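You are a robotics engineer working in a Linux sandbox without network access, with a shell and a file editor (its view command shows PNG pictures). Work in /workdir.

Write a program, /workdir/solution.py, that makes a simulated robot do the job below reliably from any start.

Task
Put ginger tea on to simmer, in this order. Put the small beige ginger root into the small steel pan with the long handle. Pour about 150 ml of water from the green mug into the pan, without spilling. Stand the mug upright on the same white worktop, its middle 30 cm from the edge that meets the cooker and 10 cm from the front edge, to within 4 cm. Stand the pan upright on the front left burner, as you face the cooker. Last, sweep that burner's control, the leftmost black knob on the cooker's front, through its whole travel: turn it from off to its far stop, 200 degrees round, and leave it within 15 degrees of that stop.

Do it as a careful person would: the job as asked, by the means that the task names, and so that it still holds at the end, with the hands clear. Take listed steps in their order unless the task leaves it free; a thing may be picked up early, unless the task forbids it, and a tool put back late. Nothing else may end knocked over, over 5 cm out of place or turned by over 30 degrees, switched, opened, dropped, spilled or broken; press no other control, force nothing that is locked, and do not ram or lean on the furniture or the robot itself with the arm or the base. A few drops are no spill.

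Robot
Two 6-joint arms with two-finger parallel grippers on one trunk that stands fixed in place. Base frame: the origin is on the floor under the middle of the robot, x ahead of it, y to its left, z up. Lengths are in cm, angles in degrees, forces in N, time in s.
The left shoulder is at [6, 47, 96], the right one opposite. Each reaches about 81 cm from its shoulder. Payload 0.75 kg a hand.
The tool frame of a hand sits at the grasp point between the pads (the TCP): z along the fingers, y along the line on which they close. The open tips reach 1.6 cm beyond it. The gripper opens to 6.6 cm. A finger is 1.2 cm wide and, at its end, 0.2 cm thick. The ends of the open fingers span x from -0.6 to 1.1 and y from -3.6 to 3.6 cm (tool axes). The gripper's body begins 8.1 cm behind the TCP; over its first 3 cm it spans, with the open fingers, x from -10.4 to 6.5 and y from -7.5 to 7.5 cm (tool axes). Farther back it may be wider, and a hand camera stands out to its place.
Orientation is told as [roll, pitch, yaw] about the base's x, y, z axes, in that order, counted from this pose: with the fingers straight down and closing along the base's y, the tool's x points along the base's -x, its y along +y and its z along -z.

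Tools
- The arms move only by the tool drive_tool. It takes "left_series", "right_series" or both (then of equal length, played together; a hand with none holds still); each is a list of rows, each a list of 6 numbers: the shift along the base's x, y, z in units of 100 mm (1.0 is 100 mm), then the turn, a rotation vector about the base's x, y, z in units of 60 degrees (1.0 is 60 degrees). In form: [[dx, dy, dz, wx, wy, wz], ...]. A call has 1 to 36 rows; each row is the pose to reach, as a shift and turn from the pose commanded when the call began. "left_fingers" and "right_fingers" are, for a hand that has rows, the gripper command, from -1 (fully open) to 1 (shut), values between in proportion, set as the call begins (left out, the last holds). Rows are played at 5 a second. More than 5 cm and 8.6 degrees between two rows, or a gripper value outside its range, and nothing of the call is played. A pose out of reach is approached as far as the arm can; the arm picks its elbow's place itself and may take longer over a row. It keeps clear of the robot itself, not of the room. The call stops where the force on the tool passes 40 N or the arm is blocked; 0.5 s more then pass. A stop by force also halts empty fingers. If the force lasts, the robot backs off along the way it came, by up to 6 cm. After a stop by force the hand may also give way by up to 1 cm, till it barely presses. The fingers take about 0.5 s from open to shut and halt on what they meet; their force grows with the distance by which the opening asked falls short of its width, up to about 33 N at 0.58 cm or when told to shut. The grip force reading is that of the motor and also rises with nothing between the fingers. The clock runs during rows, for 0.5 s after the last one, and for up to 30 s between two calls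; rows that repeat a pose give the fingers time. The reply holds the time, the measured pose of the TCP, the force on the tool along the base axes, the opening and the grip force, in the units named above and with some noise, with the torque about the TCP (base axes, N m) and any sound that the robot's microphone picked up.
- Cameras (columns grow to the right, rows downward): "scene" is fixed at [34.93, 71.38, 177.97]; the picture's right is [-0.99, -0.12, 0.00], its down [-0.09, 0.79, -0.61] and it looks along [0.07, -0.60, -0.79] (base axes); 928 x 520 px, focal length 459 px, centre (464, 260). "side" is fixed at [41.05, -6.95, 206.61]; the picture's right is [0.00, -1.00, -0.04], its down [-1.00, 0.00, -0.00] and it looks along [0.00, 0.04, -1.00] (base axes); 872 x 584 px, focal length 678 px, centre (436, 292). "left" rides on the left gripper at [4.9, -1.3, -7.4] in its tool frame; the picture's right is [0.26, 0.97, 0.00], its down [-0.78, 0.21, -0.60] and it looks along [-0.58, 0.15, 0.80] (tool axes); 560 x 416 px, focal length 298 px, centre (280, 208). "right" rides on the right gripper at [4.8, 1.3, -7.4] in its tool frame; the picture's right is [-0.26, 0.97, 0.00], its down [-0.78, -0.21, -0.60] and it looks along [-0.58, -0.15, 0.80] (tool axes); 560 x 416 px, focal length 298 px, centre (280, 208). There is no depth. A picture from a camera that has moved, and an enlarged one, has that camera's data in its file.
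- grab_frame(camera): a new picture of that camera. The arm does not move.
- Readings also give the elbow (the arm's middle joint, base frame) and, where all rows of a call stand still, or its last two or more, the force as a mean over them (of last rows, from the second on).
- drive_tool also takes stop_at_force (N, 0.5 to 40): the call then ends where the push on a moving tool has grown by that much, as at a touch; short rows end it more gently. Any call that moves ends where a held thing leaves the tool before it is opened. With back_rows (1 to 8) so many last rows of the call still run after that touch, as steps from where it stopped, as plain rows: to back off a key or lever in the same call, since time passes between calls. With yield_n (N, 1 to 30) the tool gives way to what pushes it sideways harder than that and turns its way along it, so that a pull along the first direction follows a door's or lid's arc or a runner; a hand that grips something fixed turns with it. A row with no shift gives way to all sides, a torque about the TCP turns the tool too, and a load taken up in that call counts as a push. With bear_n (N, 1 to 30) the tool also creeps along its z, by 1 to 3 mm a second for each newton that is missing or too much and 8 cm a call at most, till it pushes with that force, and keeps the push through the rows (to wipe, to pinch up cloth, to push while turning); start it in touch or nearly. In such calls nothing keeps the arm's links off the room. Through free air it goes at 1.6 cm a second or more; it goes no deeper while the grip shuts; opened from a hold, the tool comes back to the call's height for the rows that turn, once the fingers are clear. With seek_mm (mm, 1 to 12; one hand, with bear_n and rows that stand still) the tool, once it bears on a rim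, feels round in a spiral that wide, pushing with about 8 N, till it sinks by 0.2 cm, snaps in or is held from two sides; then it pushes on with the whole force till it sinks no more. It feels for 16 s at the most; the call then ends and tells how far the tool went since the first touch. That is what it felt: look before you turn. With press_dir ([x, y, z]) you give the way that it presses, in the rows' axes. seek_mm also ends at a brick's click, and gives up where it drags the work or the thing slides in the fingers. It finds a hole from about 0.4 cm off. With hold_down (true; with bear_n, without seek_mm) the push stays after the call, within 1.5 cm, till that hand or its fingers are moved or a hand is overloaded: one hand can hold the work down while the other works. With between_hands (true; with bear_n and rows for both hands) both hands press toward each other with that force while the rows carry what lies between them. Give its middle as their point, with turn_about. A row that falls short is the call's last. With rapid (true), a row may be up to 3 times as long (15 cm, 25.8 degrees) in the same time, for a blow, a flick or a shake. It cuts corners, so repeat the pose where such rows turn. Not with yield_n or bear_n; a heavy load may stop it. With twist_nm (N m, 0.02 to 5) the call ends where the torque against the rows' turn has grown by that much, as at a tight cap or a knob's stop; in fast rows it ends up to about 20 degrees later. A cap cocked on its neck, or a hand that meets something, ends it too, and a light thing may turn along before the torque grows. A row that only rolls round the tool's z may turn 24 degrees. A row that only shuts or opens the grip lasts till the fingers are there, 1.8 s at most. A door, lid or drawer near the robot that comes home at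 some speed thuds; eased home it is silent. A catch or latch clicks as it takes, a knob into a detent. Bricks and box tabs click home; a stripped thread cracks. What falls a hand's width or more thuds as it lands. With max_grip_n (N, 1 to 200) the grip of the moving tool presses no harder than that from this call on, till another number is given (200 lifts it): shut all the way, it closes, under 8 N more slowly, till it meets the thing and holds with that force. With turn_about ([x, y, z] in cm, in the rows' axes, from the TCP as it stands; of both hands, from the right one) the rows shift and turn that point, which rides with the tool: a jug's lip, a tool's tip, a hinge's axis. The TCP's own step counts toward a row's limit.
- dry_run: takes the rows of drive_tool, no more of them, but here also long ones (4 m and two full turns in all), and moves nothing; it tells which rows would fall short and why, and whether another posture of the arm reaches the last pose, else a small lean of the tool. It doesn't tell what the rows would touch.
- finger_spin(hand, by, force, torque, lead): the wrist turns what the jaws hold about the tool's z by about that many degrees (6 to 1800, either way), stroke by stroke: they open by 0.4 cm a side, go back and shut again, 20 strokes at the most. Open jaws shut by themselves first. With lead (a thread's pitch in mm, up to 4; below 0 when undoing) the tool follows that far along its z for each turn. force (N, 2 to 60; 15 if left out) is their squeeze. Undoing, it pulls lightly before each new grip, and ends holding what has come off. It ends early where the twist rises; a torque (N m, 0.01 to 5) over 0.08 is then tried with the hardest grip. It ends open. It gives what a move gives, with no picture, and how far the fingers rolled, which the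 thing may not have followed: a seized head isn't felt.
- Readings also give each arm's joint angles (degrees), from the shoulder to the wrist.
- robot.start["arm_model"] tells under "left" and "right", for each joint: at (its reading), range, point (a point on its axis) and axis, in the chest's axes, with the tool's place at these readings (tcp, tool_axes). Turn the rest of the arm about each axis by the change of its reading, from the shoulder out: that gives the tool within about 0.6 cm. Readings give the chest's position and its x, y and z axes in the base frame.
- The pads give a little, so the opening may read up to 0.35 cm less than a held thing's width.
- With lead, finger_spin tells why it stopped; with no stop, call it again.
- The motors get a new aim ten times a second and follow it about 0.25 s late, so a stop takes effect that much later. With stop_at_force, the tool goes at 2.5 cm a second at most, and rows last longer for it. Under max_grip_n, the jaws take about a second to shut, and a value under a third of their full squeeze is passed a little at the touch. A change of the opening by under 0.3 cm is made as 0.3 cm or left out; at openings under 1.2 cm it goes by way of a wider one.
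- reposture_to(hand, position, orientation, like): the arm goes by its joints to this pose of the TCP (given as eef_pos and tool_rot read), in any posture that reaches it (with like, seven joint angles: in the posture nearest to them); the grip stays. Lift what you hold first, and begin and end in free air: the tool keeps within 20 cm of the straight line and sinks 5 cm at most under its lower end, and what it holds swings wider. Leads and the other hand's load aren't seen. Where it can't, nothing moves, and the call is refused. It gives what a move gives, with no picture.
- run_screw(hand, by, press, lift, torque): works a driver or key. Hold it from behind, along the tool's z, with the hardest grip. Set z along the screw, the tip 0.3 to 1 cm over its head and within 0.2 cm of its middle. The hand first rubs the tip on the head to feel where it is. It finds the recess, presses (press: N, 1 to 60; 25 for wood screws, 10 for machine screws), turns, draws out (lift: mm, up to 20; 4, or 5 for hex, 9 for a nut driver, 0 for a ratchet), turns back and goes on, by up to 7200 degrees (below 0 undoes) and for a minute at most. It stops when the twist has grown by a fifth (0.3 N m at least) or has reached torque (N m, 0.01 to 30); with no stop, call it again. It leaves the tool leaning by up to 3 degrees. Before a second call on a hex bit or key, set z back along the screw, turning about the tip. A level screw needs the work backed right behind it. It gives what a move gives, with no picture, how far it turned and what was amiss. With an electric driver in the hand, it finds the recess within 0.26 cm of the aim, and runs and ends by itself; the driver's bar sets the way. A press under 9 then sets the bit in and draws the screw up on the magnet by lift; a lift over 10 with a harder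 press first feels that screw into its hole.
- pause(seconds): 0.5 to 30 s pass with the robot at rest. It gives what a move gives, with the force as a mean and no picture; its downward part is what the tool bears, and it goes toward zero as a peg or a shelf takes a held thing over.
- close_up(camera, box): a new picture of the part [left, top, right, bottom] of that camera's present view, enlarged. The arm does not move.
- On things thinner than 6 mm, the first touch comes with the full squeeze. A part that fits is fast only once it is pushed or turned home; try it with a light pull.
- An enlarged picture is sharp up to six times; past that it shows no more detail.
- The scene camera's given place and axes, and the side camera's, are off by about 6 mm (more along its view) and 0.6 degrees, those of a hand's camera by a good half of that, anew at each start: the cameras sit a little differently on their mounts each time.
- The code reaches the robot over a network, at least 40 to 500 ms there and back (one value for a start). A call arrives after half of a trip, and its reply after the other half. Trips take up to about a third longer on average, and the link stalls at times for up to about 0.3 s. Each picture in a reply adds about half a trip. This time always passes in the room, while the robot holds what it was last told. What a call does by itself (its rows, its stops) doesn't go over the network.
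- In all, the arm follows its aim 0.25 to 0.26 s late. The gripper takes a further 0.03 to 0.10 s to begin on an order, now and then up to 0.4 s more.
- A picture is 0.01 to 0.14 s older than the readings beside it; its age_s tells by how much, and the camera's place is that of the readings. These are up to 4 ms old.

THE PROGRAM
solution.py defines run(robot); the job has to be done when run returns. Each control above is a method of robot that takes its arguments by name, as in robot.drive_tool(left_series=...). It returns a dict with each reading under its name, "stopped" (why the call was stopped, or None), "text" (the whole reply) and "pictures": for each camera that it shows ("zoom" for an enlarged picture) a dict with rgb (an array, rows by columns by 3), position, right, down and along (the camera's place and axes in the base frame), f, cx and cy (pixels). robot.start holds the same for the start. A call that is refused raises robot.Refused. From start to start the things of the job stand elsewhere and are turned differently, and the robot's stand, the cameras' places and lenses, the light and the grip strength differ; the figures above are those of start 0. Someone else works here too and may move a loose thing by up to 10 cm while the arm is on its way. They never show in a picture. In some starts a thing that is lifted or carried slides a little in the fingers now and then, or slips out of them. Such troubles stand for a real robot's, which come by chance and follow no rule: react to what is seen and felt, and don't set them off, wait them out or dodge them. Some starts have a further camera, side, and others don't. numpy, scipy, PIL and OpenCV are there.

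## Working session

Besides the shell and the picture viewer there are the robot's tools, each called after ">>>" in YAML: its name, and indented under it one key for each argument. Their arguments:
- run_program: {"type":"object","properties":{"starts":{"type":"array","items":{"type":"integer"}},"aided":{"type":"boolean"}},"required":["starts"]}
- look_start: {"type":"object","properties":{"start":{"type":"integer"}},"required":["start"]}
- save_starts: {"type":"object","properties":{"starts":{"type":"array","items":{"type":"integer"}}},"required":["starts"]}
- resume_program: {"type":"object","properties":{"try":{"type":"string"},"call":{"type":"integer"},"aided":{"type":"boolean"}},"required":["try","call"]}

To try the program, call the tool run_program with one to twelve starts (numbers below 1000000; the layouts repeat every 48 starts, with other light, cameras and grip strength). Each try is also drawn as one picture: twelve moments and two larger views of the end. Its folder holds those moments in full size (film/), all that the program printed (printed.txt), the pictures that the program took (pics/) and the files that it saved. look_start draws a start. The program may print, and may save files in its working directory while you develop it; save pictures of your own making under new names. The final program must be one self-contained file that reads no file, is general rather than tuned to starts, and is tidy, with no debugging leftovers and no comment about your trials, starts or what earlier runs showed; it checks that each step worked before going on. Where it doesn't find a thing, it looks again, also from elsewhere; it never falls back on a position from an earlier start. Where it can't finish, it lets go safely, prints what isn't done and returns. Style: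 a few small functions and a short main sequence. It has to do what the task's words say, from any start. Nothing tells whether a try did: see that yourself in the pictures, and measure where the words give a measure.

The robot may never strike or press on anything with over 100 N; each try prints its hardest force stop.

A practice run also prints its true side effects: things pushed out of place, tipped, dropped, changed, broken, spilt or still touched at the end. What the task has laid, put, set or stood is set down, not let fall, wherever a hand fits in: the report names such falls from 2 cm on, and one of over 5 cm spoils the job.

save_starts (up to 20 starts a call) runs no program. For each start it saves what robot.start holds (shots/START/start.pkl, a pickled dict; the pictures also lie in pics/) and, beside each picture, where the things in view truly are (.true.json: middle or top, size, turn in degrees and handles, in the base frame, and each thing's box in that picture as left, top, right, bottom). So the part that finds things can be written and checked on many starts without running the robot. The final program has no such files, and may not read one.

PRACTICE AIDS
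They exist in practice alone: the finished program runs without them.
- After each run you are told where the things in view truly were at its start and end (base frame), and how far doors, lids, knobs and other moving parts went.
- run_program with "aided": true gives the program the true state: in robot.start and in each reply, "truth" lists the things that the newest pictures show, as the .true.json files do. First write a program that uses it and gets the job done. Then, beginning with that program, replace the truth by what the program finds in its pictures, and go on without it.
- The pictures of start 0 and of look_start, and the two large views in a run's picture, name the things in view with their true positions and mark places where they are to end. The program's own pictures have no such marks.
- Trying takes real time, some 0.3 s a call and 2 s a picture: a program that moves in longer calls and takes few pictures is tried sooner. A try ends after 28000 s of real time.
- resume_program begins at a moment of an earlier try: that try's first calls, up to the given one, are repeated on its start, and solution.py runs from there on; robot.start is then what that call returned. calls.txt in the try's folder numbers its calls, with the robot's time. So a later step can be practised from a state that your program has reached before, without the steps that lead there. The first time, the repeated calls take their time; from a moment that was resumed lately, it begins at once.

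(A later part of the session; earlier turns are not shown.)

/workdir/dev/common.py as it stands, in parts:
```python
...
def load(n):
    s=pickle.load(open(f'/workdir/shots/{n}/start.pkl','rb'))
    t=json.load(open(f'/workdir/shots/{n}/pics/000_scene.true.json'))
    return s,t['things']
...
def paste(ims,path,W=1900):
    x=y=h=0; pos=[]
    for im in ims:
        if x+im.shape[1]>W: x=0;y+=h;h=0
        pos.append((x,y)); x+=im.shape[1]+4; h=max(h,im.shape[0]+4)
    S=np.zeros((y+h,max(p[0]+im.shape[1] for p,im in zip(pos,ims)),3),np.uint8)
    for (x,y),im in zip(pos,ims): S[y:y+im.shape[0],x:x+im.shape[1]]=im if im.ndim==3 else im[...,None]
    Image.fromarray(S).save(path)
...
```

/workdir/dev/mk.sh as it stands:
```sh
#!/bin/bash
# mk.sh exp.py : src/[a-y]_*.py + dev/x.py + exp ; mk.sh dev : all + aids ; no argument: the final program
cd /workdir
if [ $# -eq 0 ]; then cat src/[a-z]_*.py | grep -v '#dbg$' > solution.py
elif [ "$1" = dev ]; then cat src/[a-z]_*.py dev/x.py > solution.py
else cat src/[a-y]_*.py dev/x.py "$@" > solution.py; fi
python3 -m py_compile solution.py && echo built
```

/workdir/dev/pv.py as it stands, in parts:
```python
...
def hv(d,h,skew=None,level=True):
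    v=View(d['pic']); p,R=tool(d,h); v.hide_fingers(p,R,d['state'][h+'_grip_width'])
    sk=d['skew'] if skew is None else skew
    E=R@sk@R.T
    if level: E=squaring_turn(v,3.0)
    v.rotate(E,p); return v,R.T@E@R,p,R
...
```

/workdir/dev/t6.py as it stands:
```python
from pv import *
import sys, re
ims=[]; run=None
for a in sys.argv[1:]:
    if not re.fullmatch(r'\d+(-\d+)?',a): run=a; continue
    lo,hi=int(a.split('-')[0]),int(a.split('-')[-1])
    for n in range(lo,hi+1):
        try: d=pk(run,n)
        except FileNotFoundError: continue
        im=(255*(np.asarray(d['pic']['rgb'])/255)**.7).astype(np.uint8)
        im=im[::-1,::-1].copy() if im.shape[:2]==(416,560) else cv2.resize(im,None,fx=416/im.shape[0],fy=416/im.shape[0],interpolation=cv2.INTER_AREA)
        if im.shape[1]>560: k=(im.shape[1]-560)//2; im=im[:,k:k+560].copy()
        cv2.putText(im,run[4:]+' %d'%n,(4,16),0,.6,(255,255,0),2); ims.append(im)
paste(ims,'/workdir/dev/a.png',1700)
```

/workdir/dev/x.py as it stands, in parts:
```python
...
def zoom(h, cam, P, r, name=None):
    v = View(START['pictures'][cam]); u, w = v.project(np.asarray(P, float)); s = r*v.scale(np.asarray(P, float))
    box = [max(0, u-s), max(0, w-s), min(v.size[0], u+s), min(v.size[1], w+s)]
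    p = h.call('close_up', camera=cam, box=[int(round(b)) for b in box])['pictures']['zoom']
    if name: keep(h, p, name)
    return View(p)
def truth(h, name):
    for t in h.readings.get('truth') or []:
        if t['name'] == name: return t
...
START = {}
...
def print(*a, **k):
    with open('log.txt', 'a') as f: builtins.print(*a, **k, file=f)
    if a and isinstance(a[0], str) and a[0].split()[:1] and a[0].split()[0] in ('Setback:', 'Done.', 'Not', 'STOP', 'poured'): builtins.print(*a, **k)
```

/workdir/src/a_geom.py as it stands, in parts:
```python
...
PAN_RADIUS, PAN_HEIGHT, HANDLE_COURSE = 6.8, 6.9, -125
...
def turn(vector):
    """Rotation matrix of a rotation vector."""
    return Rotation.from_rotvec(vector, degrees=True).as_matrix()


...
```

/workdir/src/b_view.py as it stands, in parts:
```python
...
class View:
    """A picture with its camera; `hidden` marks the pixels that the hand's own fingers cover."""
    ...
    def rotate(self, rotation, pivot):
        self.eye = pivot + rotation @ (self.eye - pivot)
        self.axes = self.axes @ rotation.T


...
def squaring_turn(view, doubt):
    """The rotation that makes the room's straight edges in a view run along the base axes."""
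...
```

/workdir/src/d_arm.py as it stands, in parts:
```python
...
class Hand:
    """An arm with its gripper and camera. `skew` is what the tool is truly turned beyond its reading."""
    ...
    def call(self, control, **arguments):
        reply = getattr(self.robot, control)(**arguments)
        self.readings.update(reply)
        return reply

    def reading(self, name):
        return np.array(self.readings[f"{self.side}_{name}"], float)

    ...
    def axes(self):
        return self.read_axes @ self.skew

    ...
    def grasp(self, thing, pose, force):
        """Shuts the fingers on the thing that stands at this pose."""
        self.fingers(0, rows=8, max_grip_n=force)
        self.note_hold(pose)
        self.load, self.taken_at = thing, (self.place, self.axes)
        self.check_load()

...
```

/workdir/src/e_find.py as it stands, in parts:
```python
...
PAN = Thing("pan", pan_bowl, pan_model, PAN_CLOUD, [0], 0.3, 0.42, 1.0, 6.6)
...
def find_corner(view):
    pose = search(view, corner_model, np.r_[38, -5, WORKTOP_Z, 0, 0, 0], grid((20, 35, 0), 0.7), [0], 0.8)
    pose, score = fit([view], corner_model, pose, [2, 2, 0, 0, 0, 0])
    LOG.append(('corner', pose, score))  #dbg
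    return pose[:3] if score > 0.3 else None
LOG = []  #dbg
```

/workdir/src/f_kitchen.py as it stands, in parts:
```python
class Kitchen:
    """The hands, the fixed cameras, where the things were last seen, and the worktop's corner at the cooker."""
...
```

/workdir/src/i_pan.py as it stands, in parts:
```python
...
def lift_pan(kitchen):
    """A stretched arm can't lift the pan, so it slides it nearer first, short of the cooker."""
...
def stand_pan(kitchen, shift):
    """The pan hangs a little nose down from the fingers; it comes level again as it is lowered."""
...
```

View /workdir/dev/a.png

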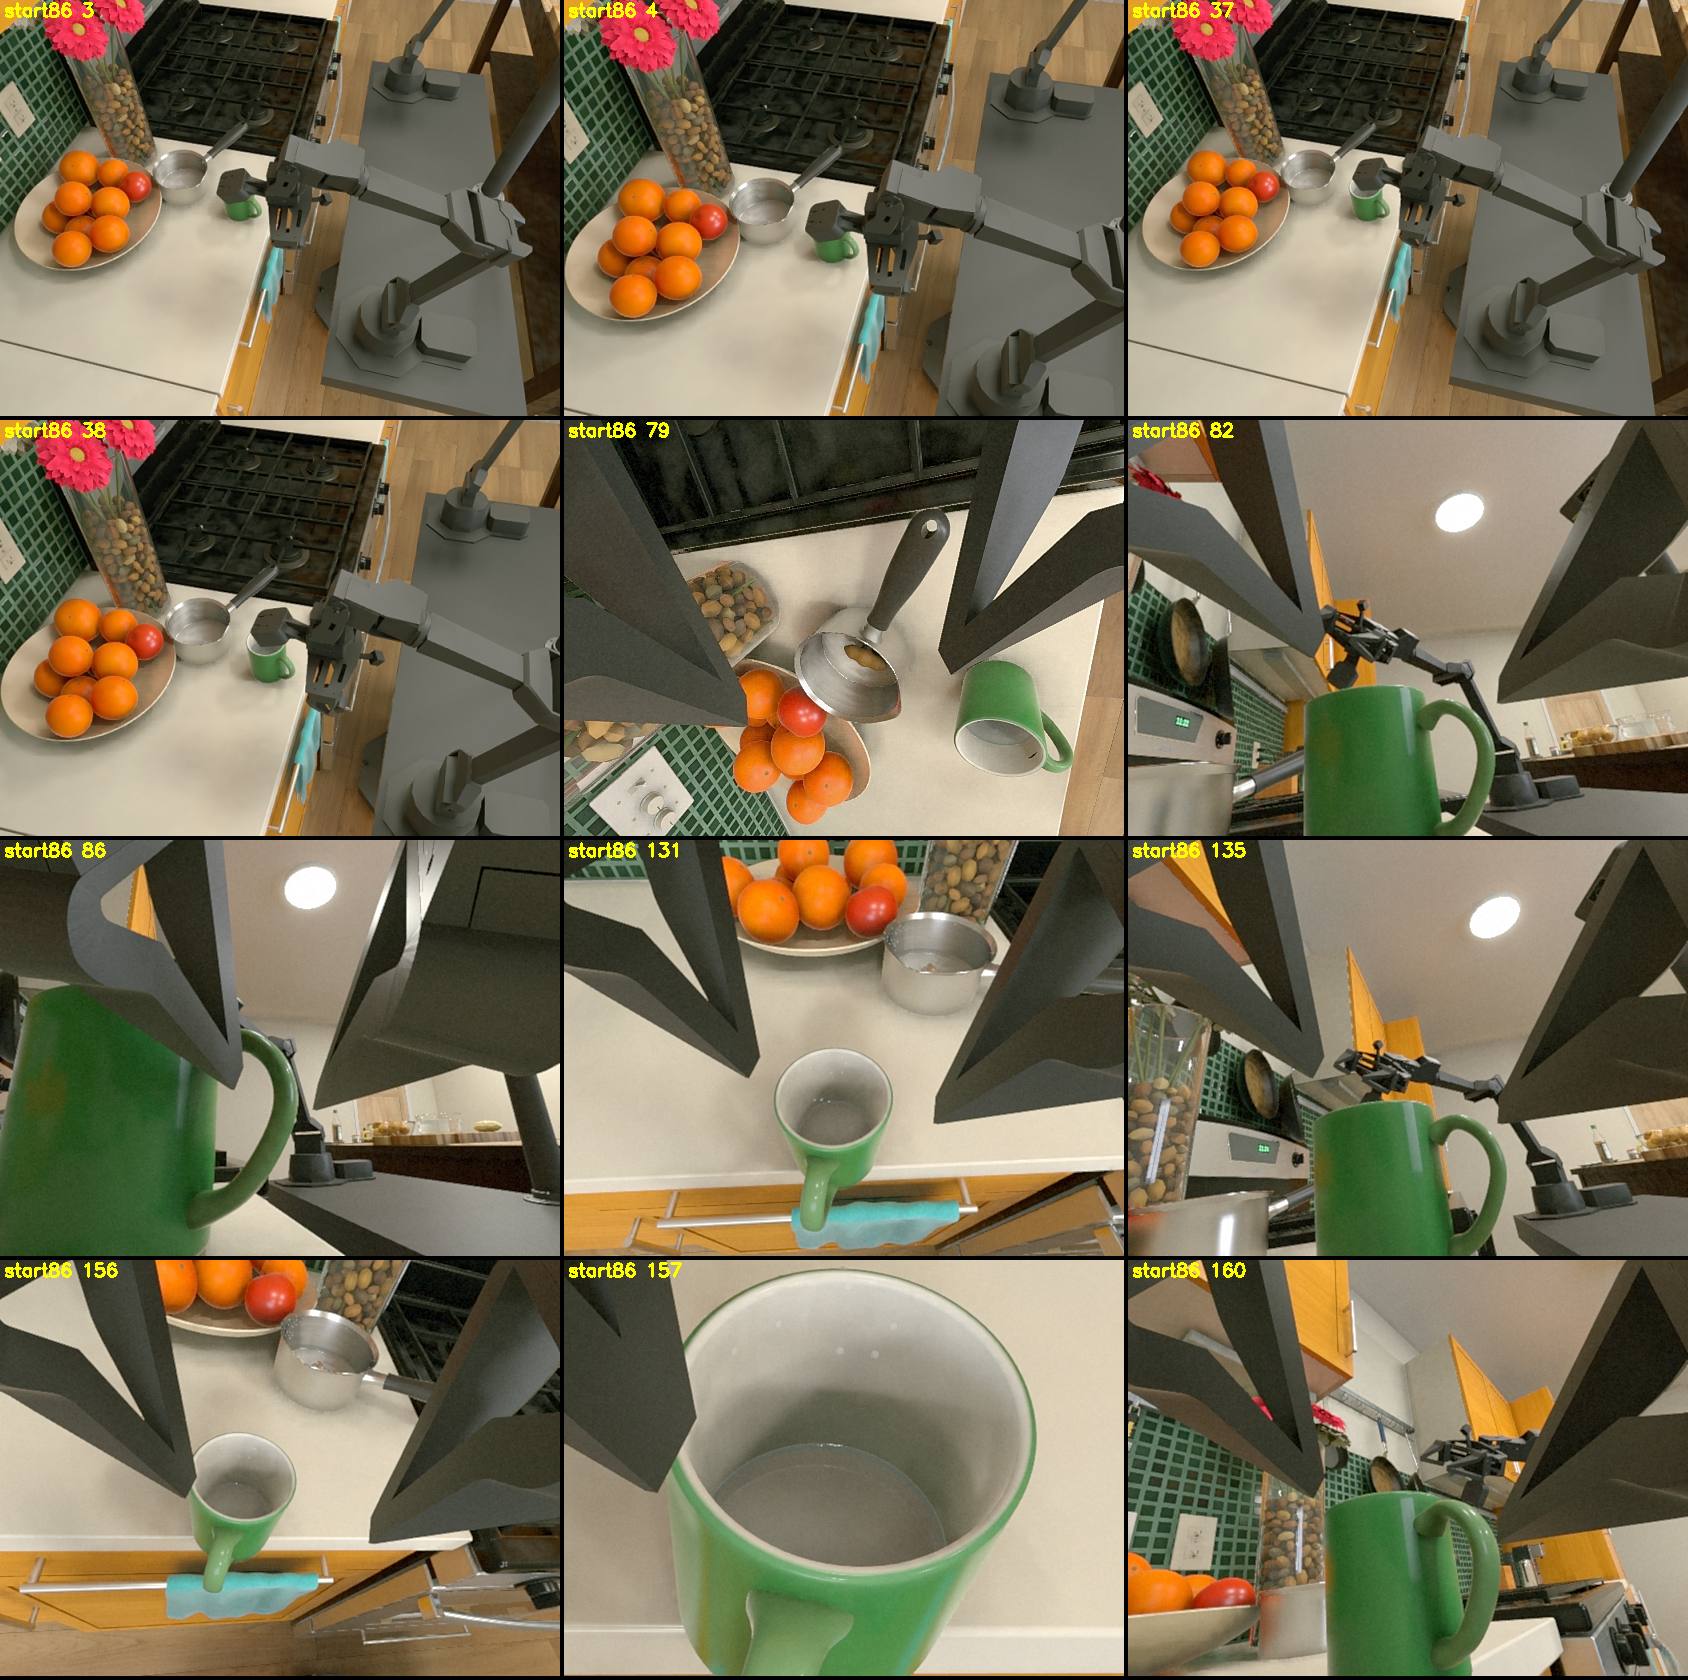

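```bash
cd /workdir; sed -n '/^ginger area [1-9]/,/^poured/p' runs/049_start60/log.txt | cut -c1-150; cd dev; python3 t6.py 049_start60 92 93 159 179 204 231 049_start59 116 117
```

```text
ginger area 11.009943965471503
inspect mug [ 40.02  21.59  91.26 149.65] 0.41 [-0.41  1.3   0.06]
water [ 39.99  21.6   91.41 149.51] 0.37 depth 3.55 0.42 ml 206
inspect pan [  56.58   17.95   92.31 -125.54] 0.59 [0.22 0.62 3.63]
near [ 39.72  21.77  91.43 149.65  -0.03  -0.03] 0.52 [ 0.92 -0.93 -0.35]
near [ 39.79  21.76  91.39 149.68  -0.05  -0.1 ] 0.52 [ 0.81 -1.06 -0.57]
 t 92.7 l [ 47.23  10.89 113.42] [  41.7  -83.4 -100.7] F [-12.  11.  -6.] w 0.67 20.3 q [  32.    4.    0.  106.  116.   30. -127.] 
handle 0.2 0.64 watch 0.5 tilt 18.2 slid [ 0. -0. -1.] pan [ 1.3 -1.4 -1.3] 
handle 0.2 0.64 watch 0.66 tilt 36.4 slid [ 0. -1. -1.] pan [-0.4 -0.3  0.1] 
handle 0.2 0.64 watch 0.66 tilt 36.3 slid [ 0. -1. -1.] pan [-0.  -0.1  0. ] 
handle 0.2 0.65 watch 0.66 tilt 50.9 slid [ 0.  0. -0.] pan [-0.1 -0.1  0.4] 
handle 0.2 0.65 watch 0.43 tilt 66.0 slid [ 0. -1. -2.] pan [-0.2 -0.   0.2] 
 t 117.8 l [ 53.04  14.78 110.68] [-119.2  -45.3   57.3] F [0. 0. 1.] w 0.64 19.5 q [  25.   20.    0.  107.  149.   64. -114.] 
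handle 0.2 0.66 watch 0.44 tilt 68.9 slid [ 0. -0. -1.] pan [ 0.  -0.1  0.1] 
aimed 69.6
handle 0.2 0.65 watch 0.51 tilt 20.6 slid [-0. -0. -1.] pan [ 0.3  0.5 -0.9] 
over [ 0.06 -0.06  1.7 ] [3.  1.8 3.3]
further [-0.08 -0.02 -0.14] [ 3.8 -1.4  3.1]
 t 138.6 l [35.79 32.02 96.61] [  42.6  -62.4 -158.1] F [ 4. -1.  3.] w 0.64 19.8 q [  -4.   16.    0.  114.   58.   95. -156.] 
[-0.17 -0.64  1.08] 
rolled [-0.04 -0.09  0.04] 
inspect mug [ 44.96  28.79  90.59 163.69] 0.29 [ 2.68 -4.65 -0.31]
water [ 44.99  28.77  90.48 163.58] 0.22 depth 6.3 0.2 ml 100
inspect pan [  56.36   18.06   92.19 -125.34] 0.55 [0.5  0.68 4.01]
near [ 42.87  30.85  91.45 163.7   -0.03  -0.01] 0.53 [ 0.77 -0.96 -0.14]
near [ 42.77  30.87  91.38 163.72  -0.08  -0.02] 0.42 [ 1.58 -0.76  0.28]
 t 183.9 l [ 46.86  10.82 113.2 ] [ 37.4 -84.6 -96. ] F [-12.  11.  -5.] w 0.62 20.3 q [  32.    4.    0.  107.  120.   31. -129.] 
handle 0.1 0.65 watch 0.48 tilt 15.9 slid [0. 2. 1.] pan [ 1.4 -1.5 -1.3] 
handle 0.1 0.65 watch 0.65 tilt 52.8 slid [0. 2. 2.] pan [-0.4 -0.5  0.7] 
handle 0.1 0.67 watch 0.68 tilt 53.7 slid [0. 2. 2.] pan [-0.1  0.   0.1] 
handle 0.1 0.67 watch 0.51 tilt 63.7 slid [0. 1. 0.] pan [ 0.1 -0.1  0. ] 
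handle 0.1 0.66 watch 0.5 tilt 64.7 slid [0. 1. 0.] pan [-0.   0.   0.1] 
 t 205.9 l [ 53.03  14.48 110.69] [-118.4  -41.9   57.5] F [-2.  1.  2.] w 0.62 19.6 q [  26.   20.    0.  107.  153.   63. -113.] 
handle 0.2 0.65 watch 0.46 tilt 69.1 slid [0. 1. 1.] pan [ 0.  -0.   0.1] 
aimed 69.6
handle 0.2 0.65 watch 0.53 tilt 20.2 slid [0. 1. 1.] pan [ 0.2  0.5 -1. ] 
over [ 0.28 -0.04  1.72] [3.2 0.8 3.2]
further [ 0.01 -0.04 -0.36] [4.  0.9 3.5]
 t 227.6 l [35.69 31.91 96.29] [  41.7  -63.5 -156.2] F [4. 1. 4.] w 0.59 20.4 q [  -4.   17.    0.  115.   59.   94. -156.] 
[-0.36 -0.72  1.19] 
rolled [-0.35 -0.15  0.08] 
inspect mug [ 43.35  30.56  91.01 168.4 ] 0.36 [ 1.1  -0.03 -4.2 ]
water [ 43.29  30.56  91.3  168.54] 0.31 depth 7.4 0.2 ml 58
poured 148.16536352492872
```

View /workdir/dev/a.png

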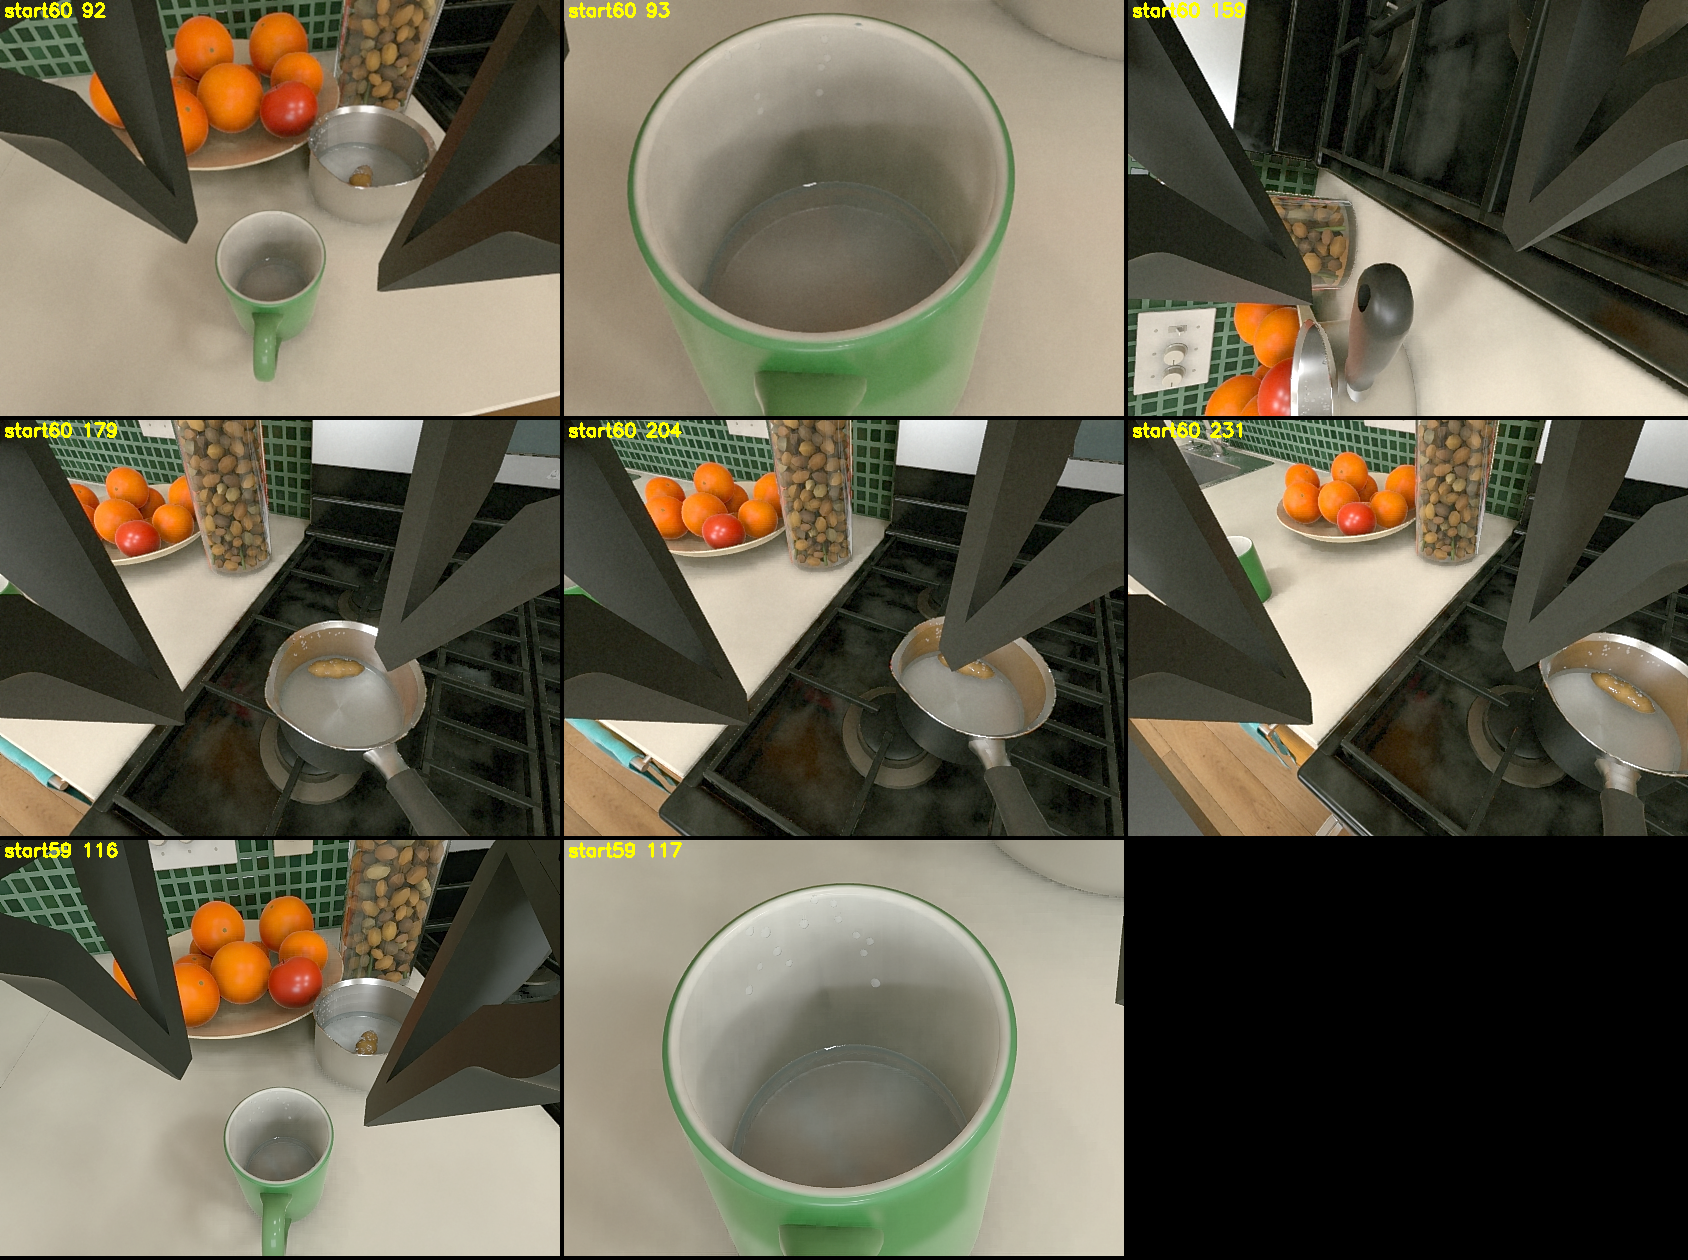

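```bash
cd /workdir; sed -n '158,180p' runs/049_start60/calls.txt | tr '\n' ';'; cat > dev/e22.py <<'E'

_play = Hand.play
def traced(self, poses, **o):
    r = _play(self, poses, **o)
    zoom(self, 'scene', self.place + 10*self.axes[:, 2], 22); t = truth(self, 'milk pan')
    print('  ', self.place, np.array(self.readings['right_tool_rot']), 'w', self.opening, 'F', self.reading('wrist_force').round(), t and (t['yaw'], t['tilt'], t['foot_top_z'][0], turn(Z*125) @ (np.array(t['handles'][0]) - self.place)))
    return r

def run(robot):
    robot.start.setdefault('pictures', {})
    K = Kitchen(robot); K.cameras = ['scene']
    r = K.left.call('grab_frame', camera='scene'); START['pictures'] = dict(r['pictures'])
    K.corner = np.array([31.8, 0.8, 91.4]); K.burner = np.array([45.84, -16.45, 94.6]); K.pan_goal = np.r_[K.burner, HANDLE_COURSE, 0, 0]
    K.poses['pan'] = np.array([55.94, 17.55, 91.85, -125.09, 0, 0])
    h = K.right; h.skew = turn([0.01, 0.72, 5.42])
    Hand.play = traced
    h.grasp(PAN, K.poses['pan'], 200)
    lift_pan(K)
    stand_pan(K, np.array([-1.17, -0.17]))
E
dev/mk.sh dev/e22.py
```

```text
158 265.4 s drive_tool;159 265.8 s grab_frame;160 267.6 s drive_tool;161 270.0 s drive_tool;162 271.5 s drive_tool;163 273.4 s drive_tool;164 276.2 s drive_tool;165 278.2 s drive_tool;166 280.6 s drive_tool;167 283.4 s drive_tool;168 288.2 s drive_tool;169 289.7 s drive_tool;170 291.7 s drive_tool;171 294.7 s drive_tool;172 296.9 s drive_tool;173 298.9 s drive_tool;174 301.7 s drive_tool;175 303.1 s drive_tool;176 304.6 s drive_tool;177 307.6 s reposture_to;178 308.8 s drive_tool;179 309.1 s grab_frame;180 310.7 s reposture_to;built
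```

>>> resume_program:
  try: "049_start60"
  call: 163
  aided: true

```text
start 60: the program ran to its end; ended at 310 s after 27 calls; force stops 0; side effects: none; picture: runs/050_start60/film.png
truly, at the start (base frame, cm): ginger root middle [33.8, 6.8, 92.4], turned 82.0 degrees; milk pan middle [51.9, 11.9, 96.3], turned -125.0 degrees; mug middle [38.4, 22.9, 96.1], turned 150.0 degrees; left worktop top [44.0, 33.0, 91.4], turned -90.0 degrees; front left ring top [46.5, -16.5, 94.6], turned -90.0 degrees; front left knob middle [26.8, -12.9, 85.3], turned to 0.0 degrees (shut 0.0, open 200.0); burner cap middle [46.5, -57.5, 92.7], turned -90.0 degrees; back right knob middle [26.8, -50.0, 85.3], turned to 0.0 degrees (shut 0.0, open 200.0); front right knob middle [26.8, -61.1, 85.3], turned to 0.0 degrees (shut 0.0, open 200.0); right hob grate middle [58.2, -54.6, 92.7], turned -90.0 degrees; back left knob middle [26.8, -24.0, 85.3], turned to 0.0 degrees (shut 0.0, open 200.0); burner cap middle [46.5, -16.5, 92.7], turned -90.0 degrees; left hob grate middle [58.2, -19.4, 92.7], turned -90.0 degrees; pink gerbera middle [71.2, 8.6, 115.6], turned -90.0 degrees; apple middle [65.5, 25.2, 97.5], turned -104.0 degrees
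truly, at the end (base frame, cm): ginger root middle [54.1, -17.0, 96.1], turned 111.0 degrees; milk pan middle [44.1, -23.6, 99.5], turned -136.0 degrees; mug middle [41.2, 31.6, 96.1], turned 165.0 degrees; left worktop top [44.0, 33.0, 91.4], turned -90.0 degrees; front left ring top [46.5, -16.5, 94.6], turned -90.0 degrees; front left knob middle [26.8, -12.9, 85.3], turned to 0.0 degrees (shut 0.0, open 200.0); back right knob middle [26.8, -50.0, 85.3], turned to 0.0 degrees (shut 0.0, open 200.0); back left knob middle [26.8, -24.0, 85.3], turned to 0.0 degrees (shut 0.0, open 200.0); burner cap middle [46.5, -57.5, 92.7], turned -90.0 degrees; burner cap middle [46.5, -16.5, 92.7], turned -90.0 degrees; front right knob middle [26.8, -61.1, 85.3], turned to 0.0 degrees (shut 0.0, open 200.0); right hob grate middle [58.2, -54.6, 92.7], turned -90.0 degrees; left hob grate middle [58.2, -19.3, 92.7], turned -90.0 degrees; orange middle [64.9, 39.8, 98.0], turned -54.0 degrees
truly, parts that move: front left knob turns from 0 (shut) to 200 (open) degrees: 0 at the start, 0 to 0 on the way, 0 at the end; back right knob turns from 0 (shut) to 200 (open) degrees: 0 at the start, 0 to 0 on the way, 0 at the end; front right knob turns from 0 (shut) to 200 (open) degrees: 0 at the start, 0 to 0 on the way, 0 at the end; back left knob turns from 0 (shut) to 200 (open) degrees: 0 at the start, 0 to 0 on the way, 0 at the end; utensil drawer slides from 0 (shut) to 400 (open) mm: 0 at the start, 0 to 0 on the way, 0 at the end
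```

```bash
cd /workdir; cut -c1-170 runs/050_start60/log.txt; cd dev; python3 - <<'E'
from pv import *
import glob
fs=sorted(glob.glob('/workdir/runs/050_start60/p*.pkl'))
ims=[]
for f in [fs[i] for i in (1,3,4,5,8,9)]:
    d=pickle.load(open(f,'rb')); im=(255*(np.asarray(d['pic']['rgb'])/255)**.6).astype(np.uint8)
    im=cv2.resize(im,None,fx=500/im.shape[0],fy=500/im.shape[0]); cv2.putText(im,f[-8:-4],(4,16),0,.6,(255,255,0),2); ims.append(im)
paste(ims,'/workdir/dev/a.png',1600)
E
```

```text
   [45.81  4.95 99.91] [ 63.9  -5.1 -33.4] w 2.38 F [-8. -7.  2.] (-125.0, 1, 91.4, array([-0.73,  1.31, -0.51]))
   [44.13  2.73 99.9 ] [ 63.1  -4.7 -33.5] w 2.44 F [15. 14. -4.] (-125.0, 1, 91.4, array([-0.82,  1.22, -0.5 ]))
   [ 43.25   1.44 103.7 ] [ 60.6  -4.7 -32.6] w 2.07 F [ -1.   1. -12.] (-125.0, 11, 91.2, array([-0.77,  1.35, -0.8 ]))
   [ 42.2   -0.28 113.19] [ 71.6  -4.3 -33.6] w 2.21 F [11. 16. -7.] (-139.0, 20, 97.8, array([-0.85,  1.6 , -0.79]))
lifted t 285.4 r [ 42.2   -0.28 113.19] [ 71.6  -4.3 -33.6] F [11. 16. -7.] w 2.21 19.6 q [51.  9.  0. 91. 24.  9. 60.] 
('true', 20, 97.8)
   [ 35.75 -30.35 116.12] [ 77.5  -4.7 -34.7] w 2.21 F [15.  4.  1.] (-139.0, 15, 104.5, array([-0.99,  1.32,  0.08]))
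   [ 35.35 -29.24 113.77] [ 75.5  -6.1 -34.5] w 2.21 F [ 6. -1.  2.] (-140.0, 15, 101.7, array([-1.04,  1.41,  0.03]))
   [ 35.53 -29.28 108.68] [ 75.6  -6.4 -34.2] w 2.21 F [-0.  2.  4.] (-140.0, 14, 96.8, array([-1.06,  1.54,  0.12]))
   [ 35.81 -29.44 104.14] [ 75.5  -5.8 -34.5] w 2.04 F [0. 1. 6.] (-139.0, 9, 93.8, array([-1.15,  1.75,  0.26]))
over [ 0.03 -0.12  1.84] [0.  1.  5.5]
   [ 35.84 -29.46 102.11] [ 75.3  -5.6 -34.6] w 1.88 F [-0. -1.  7.] (-136.0, 1, 94.5, array([-1.24,  2.01,  0.39]))
further [ 0.06 -0.14 -0.19] [-0.4 -0.7  7.1]
down ('true', 1, 94.5)
   [ 35.77 -29.34 102.13] [ 75.6  -5.2 -34.4] w 6.55 F [-2. -2.  5.] (-136.0, 0, 94.6, array([-1.1 ,  2.2 ,  0.07]))
   [ 30.35 -37.12 104.6 ] [ 75.5  -4.7 -34.5] w 6.55 F [14. -2.  0.] (-136.0, 0, 94.6, array([-10.58,   2.17,  -2.4 ]))
   [ 30.31 -37.11 104.57] [ 75.5  -4.6 -34.5] w 6.55 F [12. -1. -1.] (-136.0, 0, 94.6, array([-10.6 ,   2.21,  -2.37]))
```

View /workdir/dev/a.png

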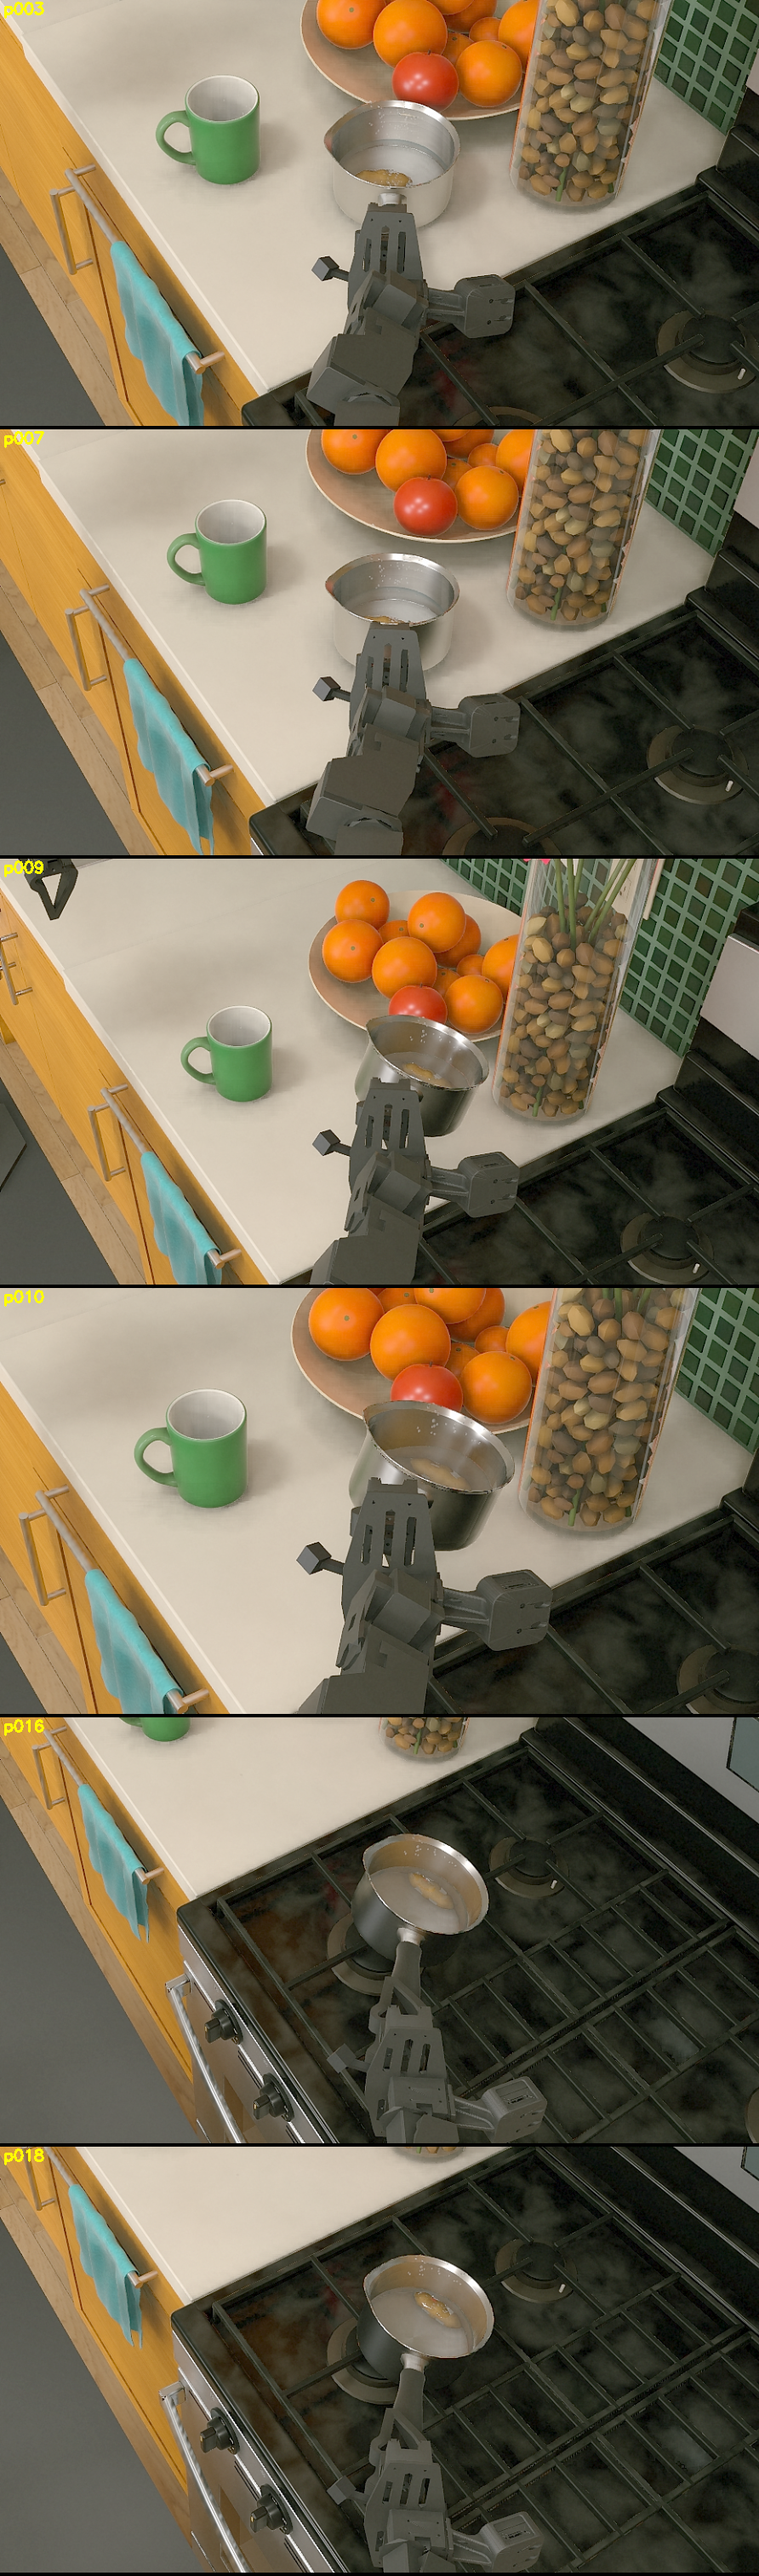

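```bash
cd /workdir
cat > dev/t32.py <<'E'
from pv import *
import json,re
np.set_printoptions(precision=1,suppress=True,linewidth=200)
eyes=[]
for f in sorted(glob.glob('/workdir/shots/*/start.pkl')):
    s=pickle.load(open(f,'rb')); eyes.append(np.r_[s['pictures']['scene']['position'],'side' in s['pictures']])
eyes=np.array(eyes); print(len(eyes),eyes[:,3].mean()); print(eyes[np.argsort(eyes[:,1])][::3,:3].round().astype(int).tolist())
def corner(s):
    t=json.load(open(sorted(glob.glob(f'/workdir/shots/{s%48}/**/*scene*.true.json',recursive=True))[0]))
    t=t if isinstance(t,list) else t['things']
    return np.array([x for x in t if x['name']=='front left ring'][0]['top'])[:2]-[15.5,-17.5]
for d in sorted(glob.glob('/workdir/runs/04[69]_*')):
    s=int(d.split('start')[-1]); C=corner(s); out=[]
    fs=sorted(glob.glob(d+'/p*.pkl')); n=0
    for f in fs:
        p=pickle.load(open(f,'rb'))
        if p['cam']=='scene' and not out:
            v=View(p['pic']); v.rotate(squaring_turn(v,.5),v.eye); c=find_corner(v); out.append(('S',v.eye.round(),LOG[-1][1][:2]-C,round(LOG[-1][2],2)))
        if p['cam']=='left':
            v,sk,_,_=hv(p,'left'); c=find_corner(v); out.append(('L',LOG[-1][1][:2]-C,round(LOG[-1][2],2))); break
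    print(s,C,*[' '.join(map(str,o)) for o in out],sep=' | ')
E
cd dev; python3 t32.py
```

```text
60 1.0
[[36, -92, 205], [-13, -79, 206], [38, -73, 220], [14, -71, 222], [39, -67, 179], [29, -66, 180], [11, -65, 178], [-9, -64, 168], [-2, -62, 175], [48, -62, 183], [35, -60, 186], [15, -53, 190], [11, -50, 191], [-33, 56, 220], [18, 58, 187], [26, 62, 184], [35, 71, 178], [21, 76, 170], [20, 90, 167], [16, 107, 186]]
10 | [31.  1.] | S [-15. -84. 198.] [0.2 0.5] 0.96 | L [0.5 0. ] 0.95
17 | [36.  1.] | S [ 24. -66. 179.] [0.  1.2] 0.95 | L [0.3 0.6] 0.93
22 | [41. -9.] | S [ 17.  56. 187.] [ 0.1 -0.1] 0.92 | L [0.8 0.4] 0.98
24 | [31. -9.] | S [ 22.  60. 187.] [0.1 0.2] 0.9 | L [0.4 1. ] 0.71
27 | [36. -4.] | S [  6. -51. 185.] [1.3 0.6] 0.98 | L [0.7 0.4] 0.97
29 | [36.  6.] | S [  7. -65. 223.] [0.6 0.4] 0.96 | L [0.3 0.2] 0.99
46 | [ 36. -14.] | S [ 26.  62. 184.] [0.6 0.8] 0.86 | L [ 0.5 -0.3] 0.98
9 | [ 31. -19.] | S [ 18.  58. 187.] [0.2 0.2] 0.93 | L [0.1 0.1] 0.89
59 | [31.  1.] | S [-19. -75. 206.] [0.7 0.3] 0.96 | L [0.7 0.6] 0.93
60 | [31.  1.] | S [  3. -56. 183.] [ 0.8 -0.2] 0.96 | L [ 0.3 -0.4] 0.89
68 | [36.  1.] | S [ 17. -69. 222.] [0.9 0. ] 0.95 | L [ 0.4 -0. ] 0.83
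73 | [41. -9.] | S [ 52. -61. 174.] [0.4 0.1] 0.72 | L [0.9 0.7] 0.94
78 | [41. -9.] | S [ 30.  77. 171.] [ 0.3 -0.9] 0.78 | L [-0.4 -0.8] 0.89
79 | [36.  6.] | S [ 24. -54. 191.] [0.2 0.5] 0.9 | L [0.3 0.2] 0.83
84 | [41. -9.] | S [ 32. -67. 177.] [0.4 0.3] 0.91 | L [0.2 0.4] 0.98
85 | [36. -4.] | S [ 44.  79. 176.] [-0.1  0.5] 0.79 | L [-0.   0.4] 0.96
86 | [36.  6.] | S [ 21.  88. 177.] [ 0.3 24.1] 0.56 | L [ 0.8 24.5] 0.28
87 | [36.  6.] | S [ 28. -60. 186.] [ 0.1 -0.1] 0.91 | L [-0.2 -0.4] 0.99
92 | [36.  1.] | S [-14. -62. 215.] [0.3 0.4] 0.96 | L [0.5 0.1] 0.55
93 | [31. -9.] | S [ 22.  68. 181.] [0.6 0.5] 0.81 | L [-0.3  0.6] 0.92
```

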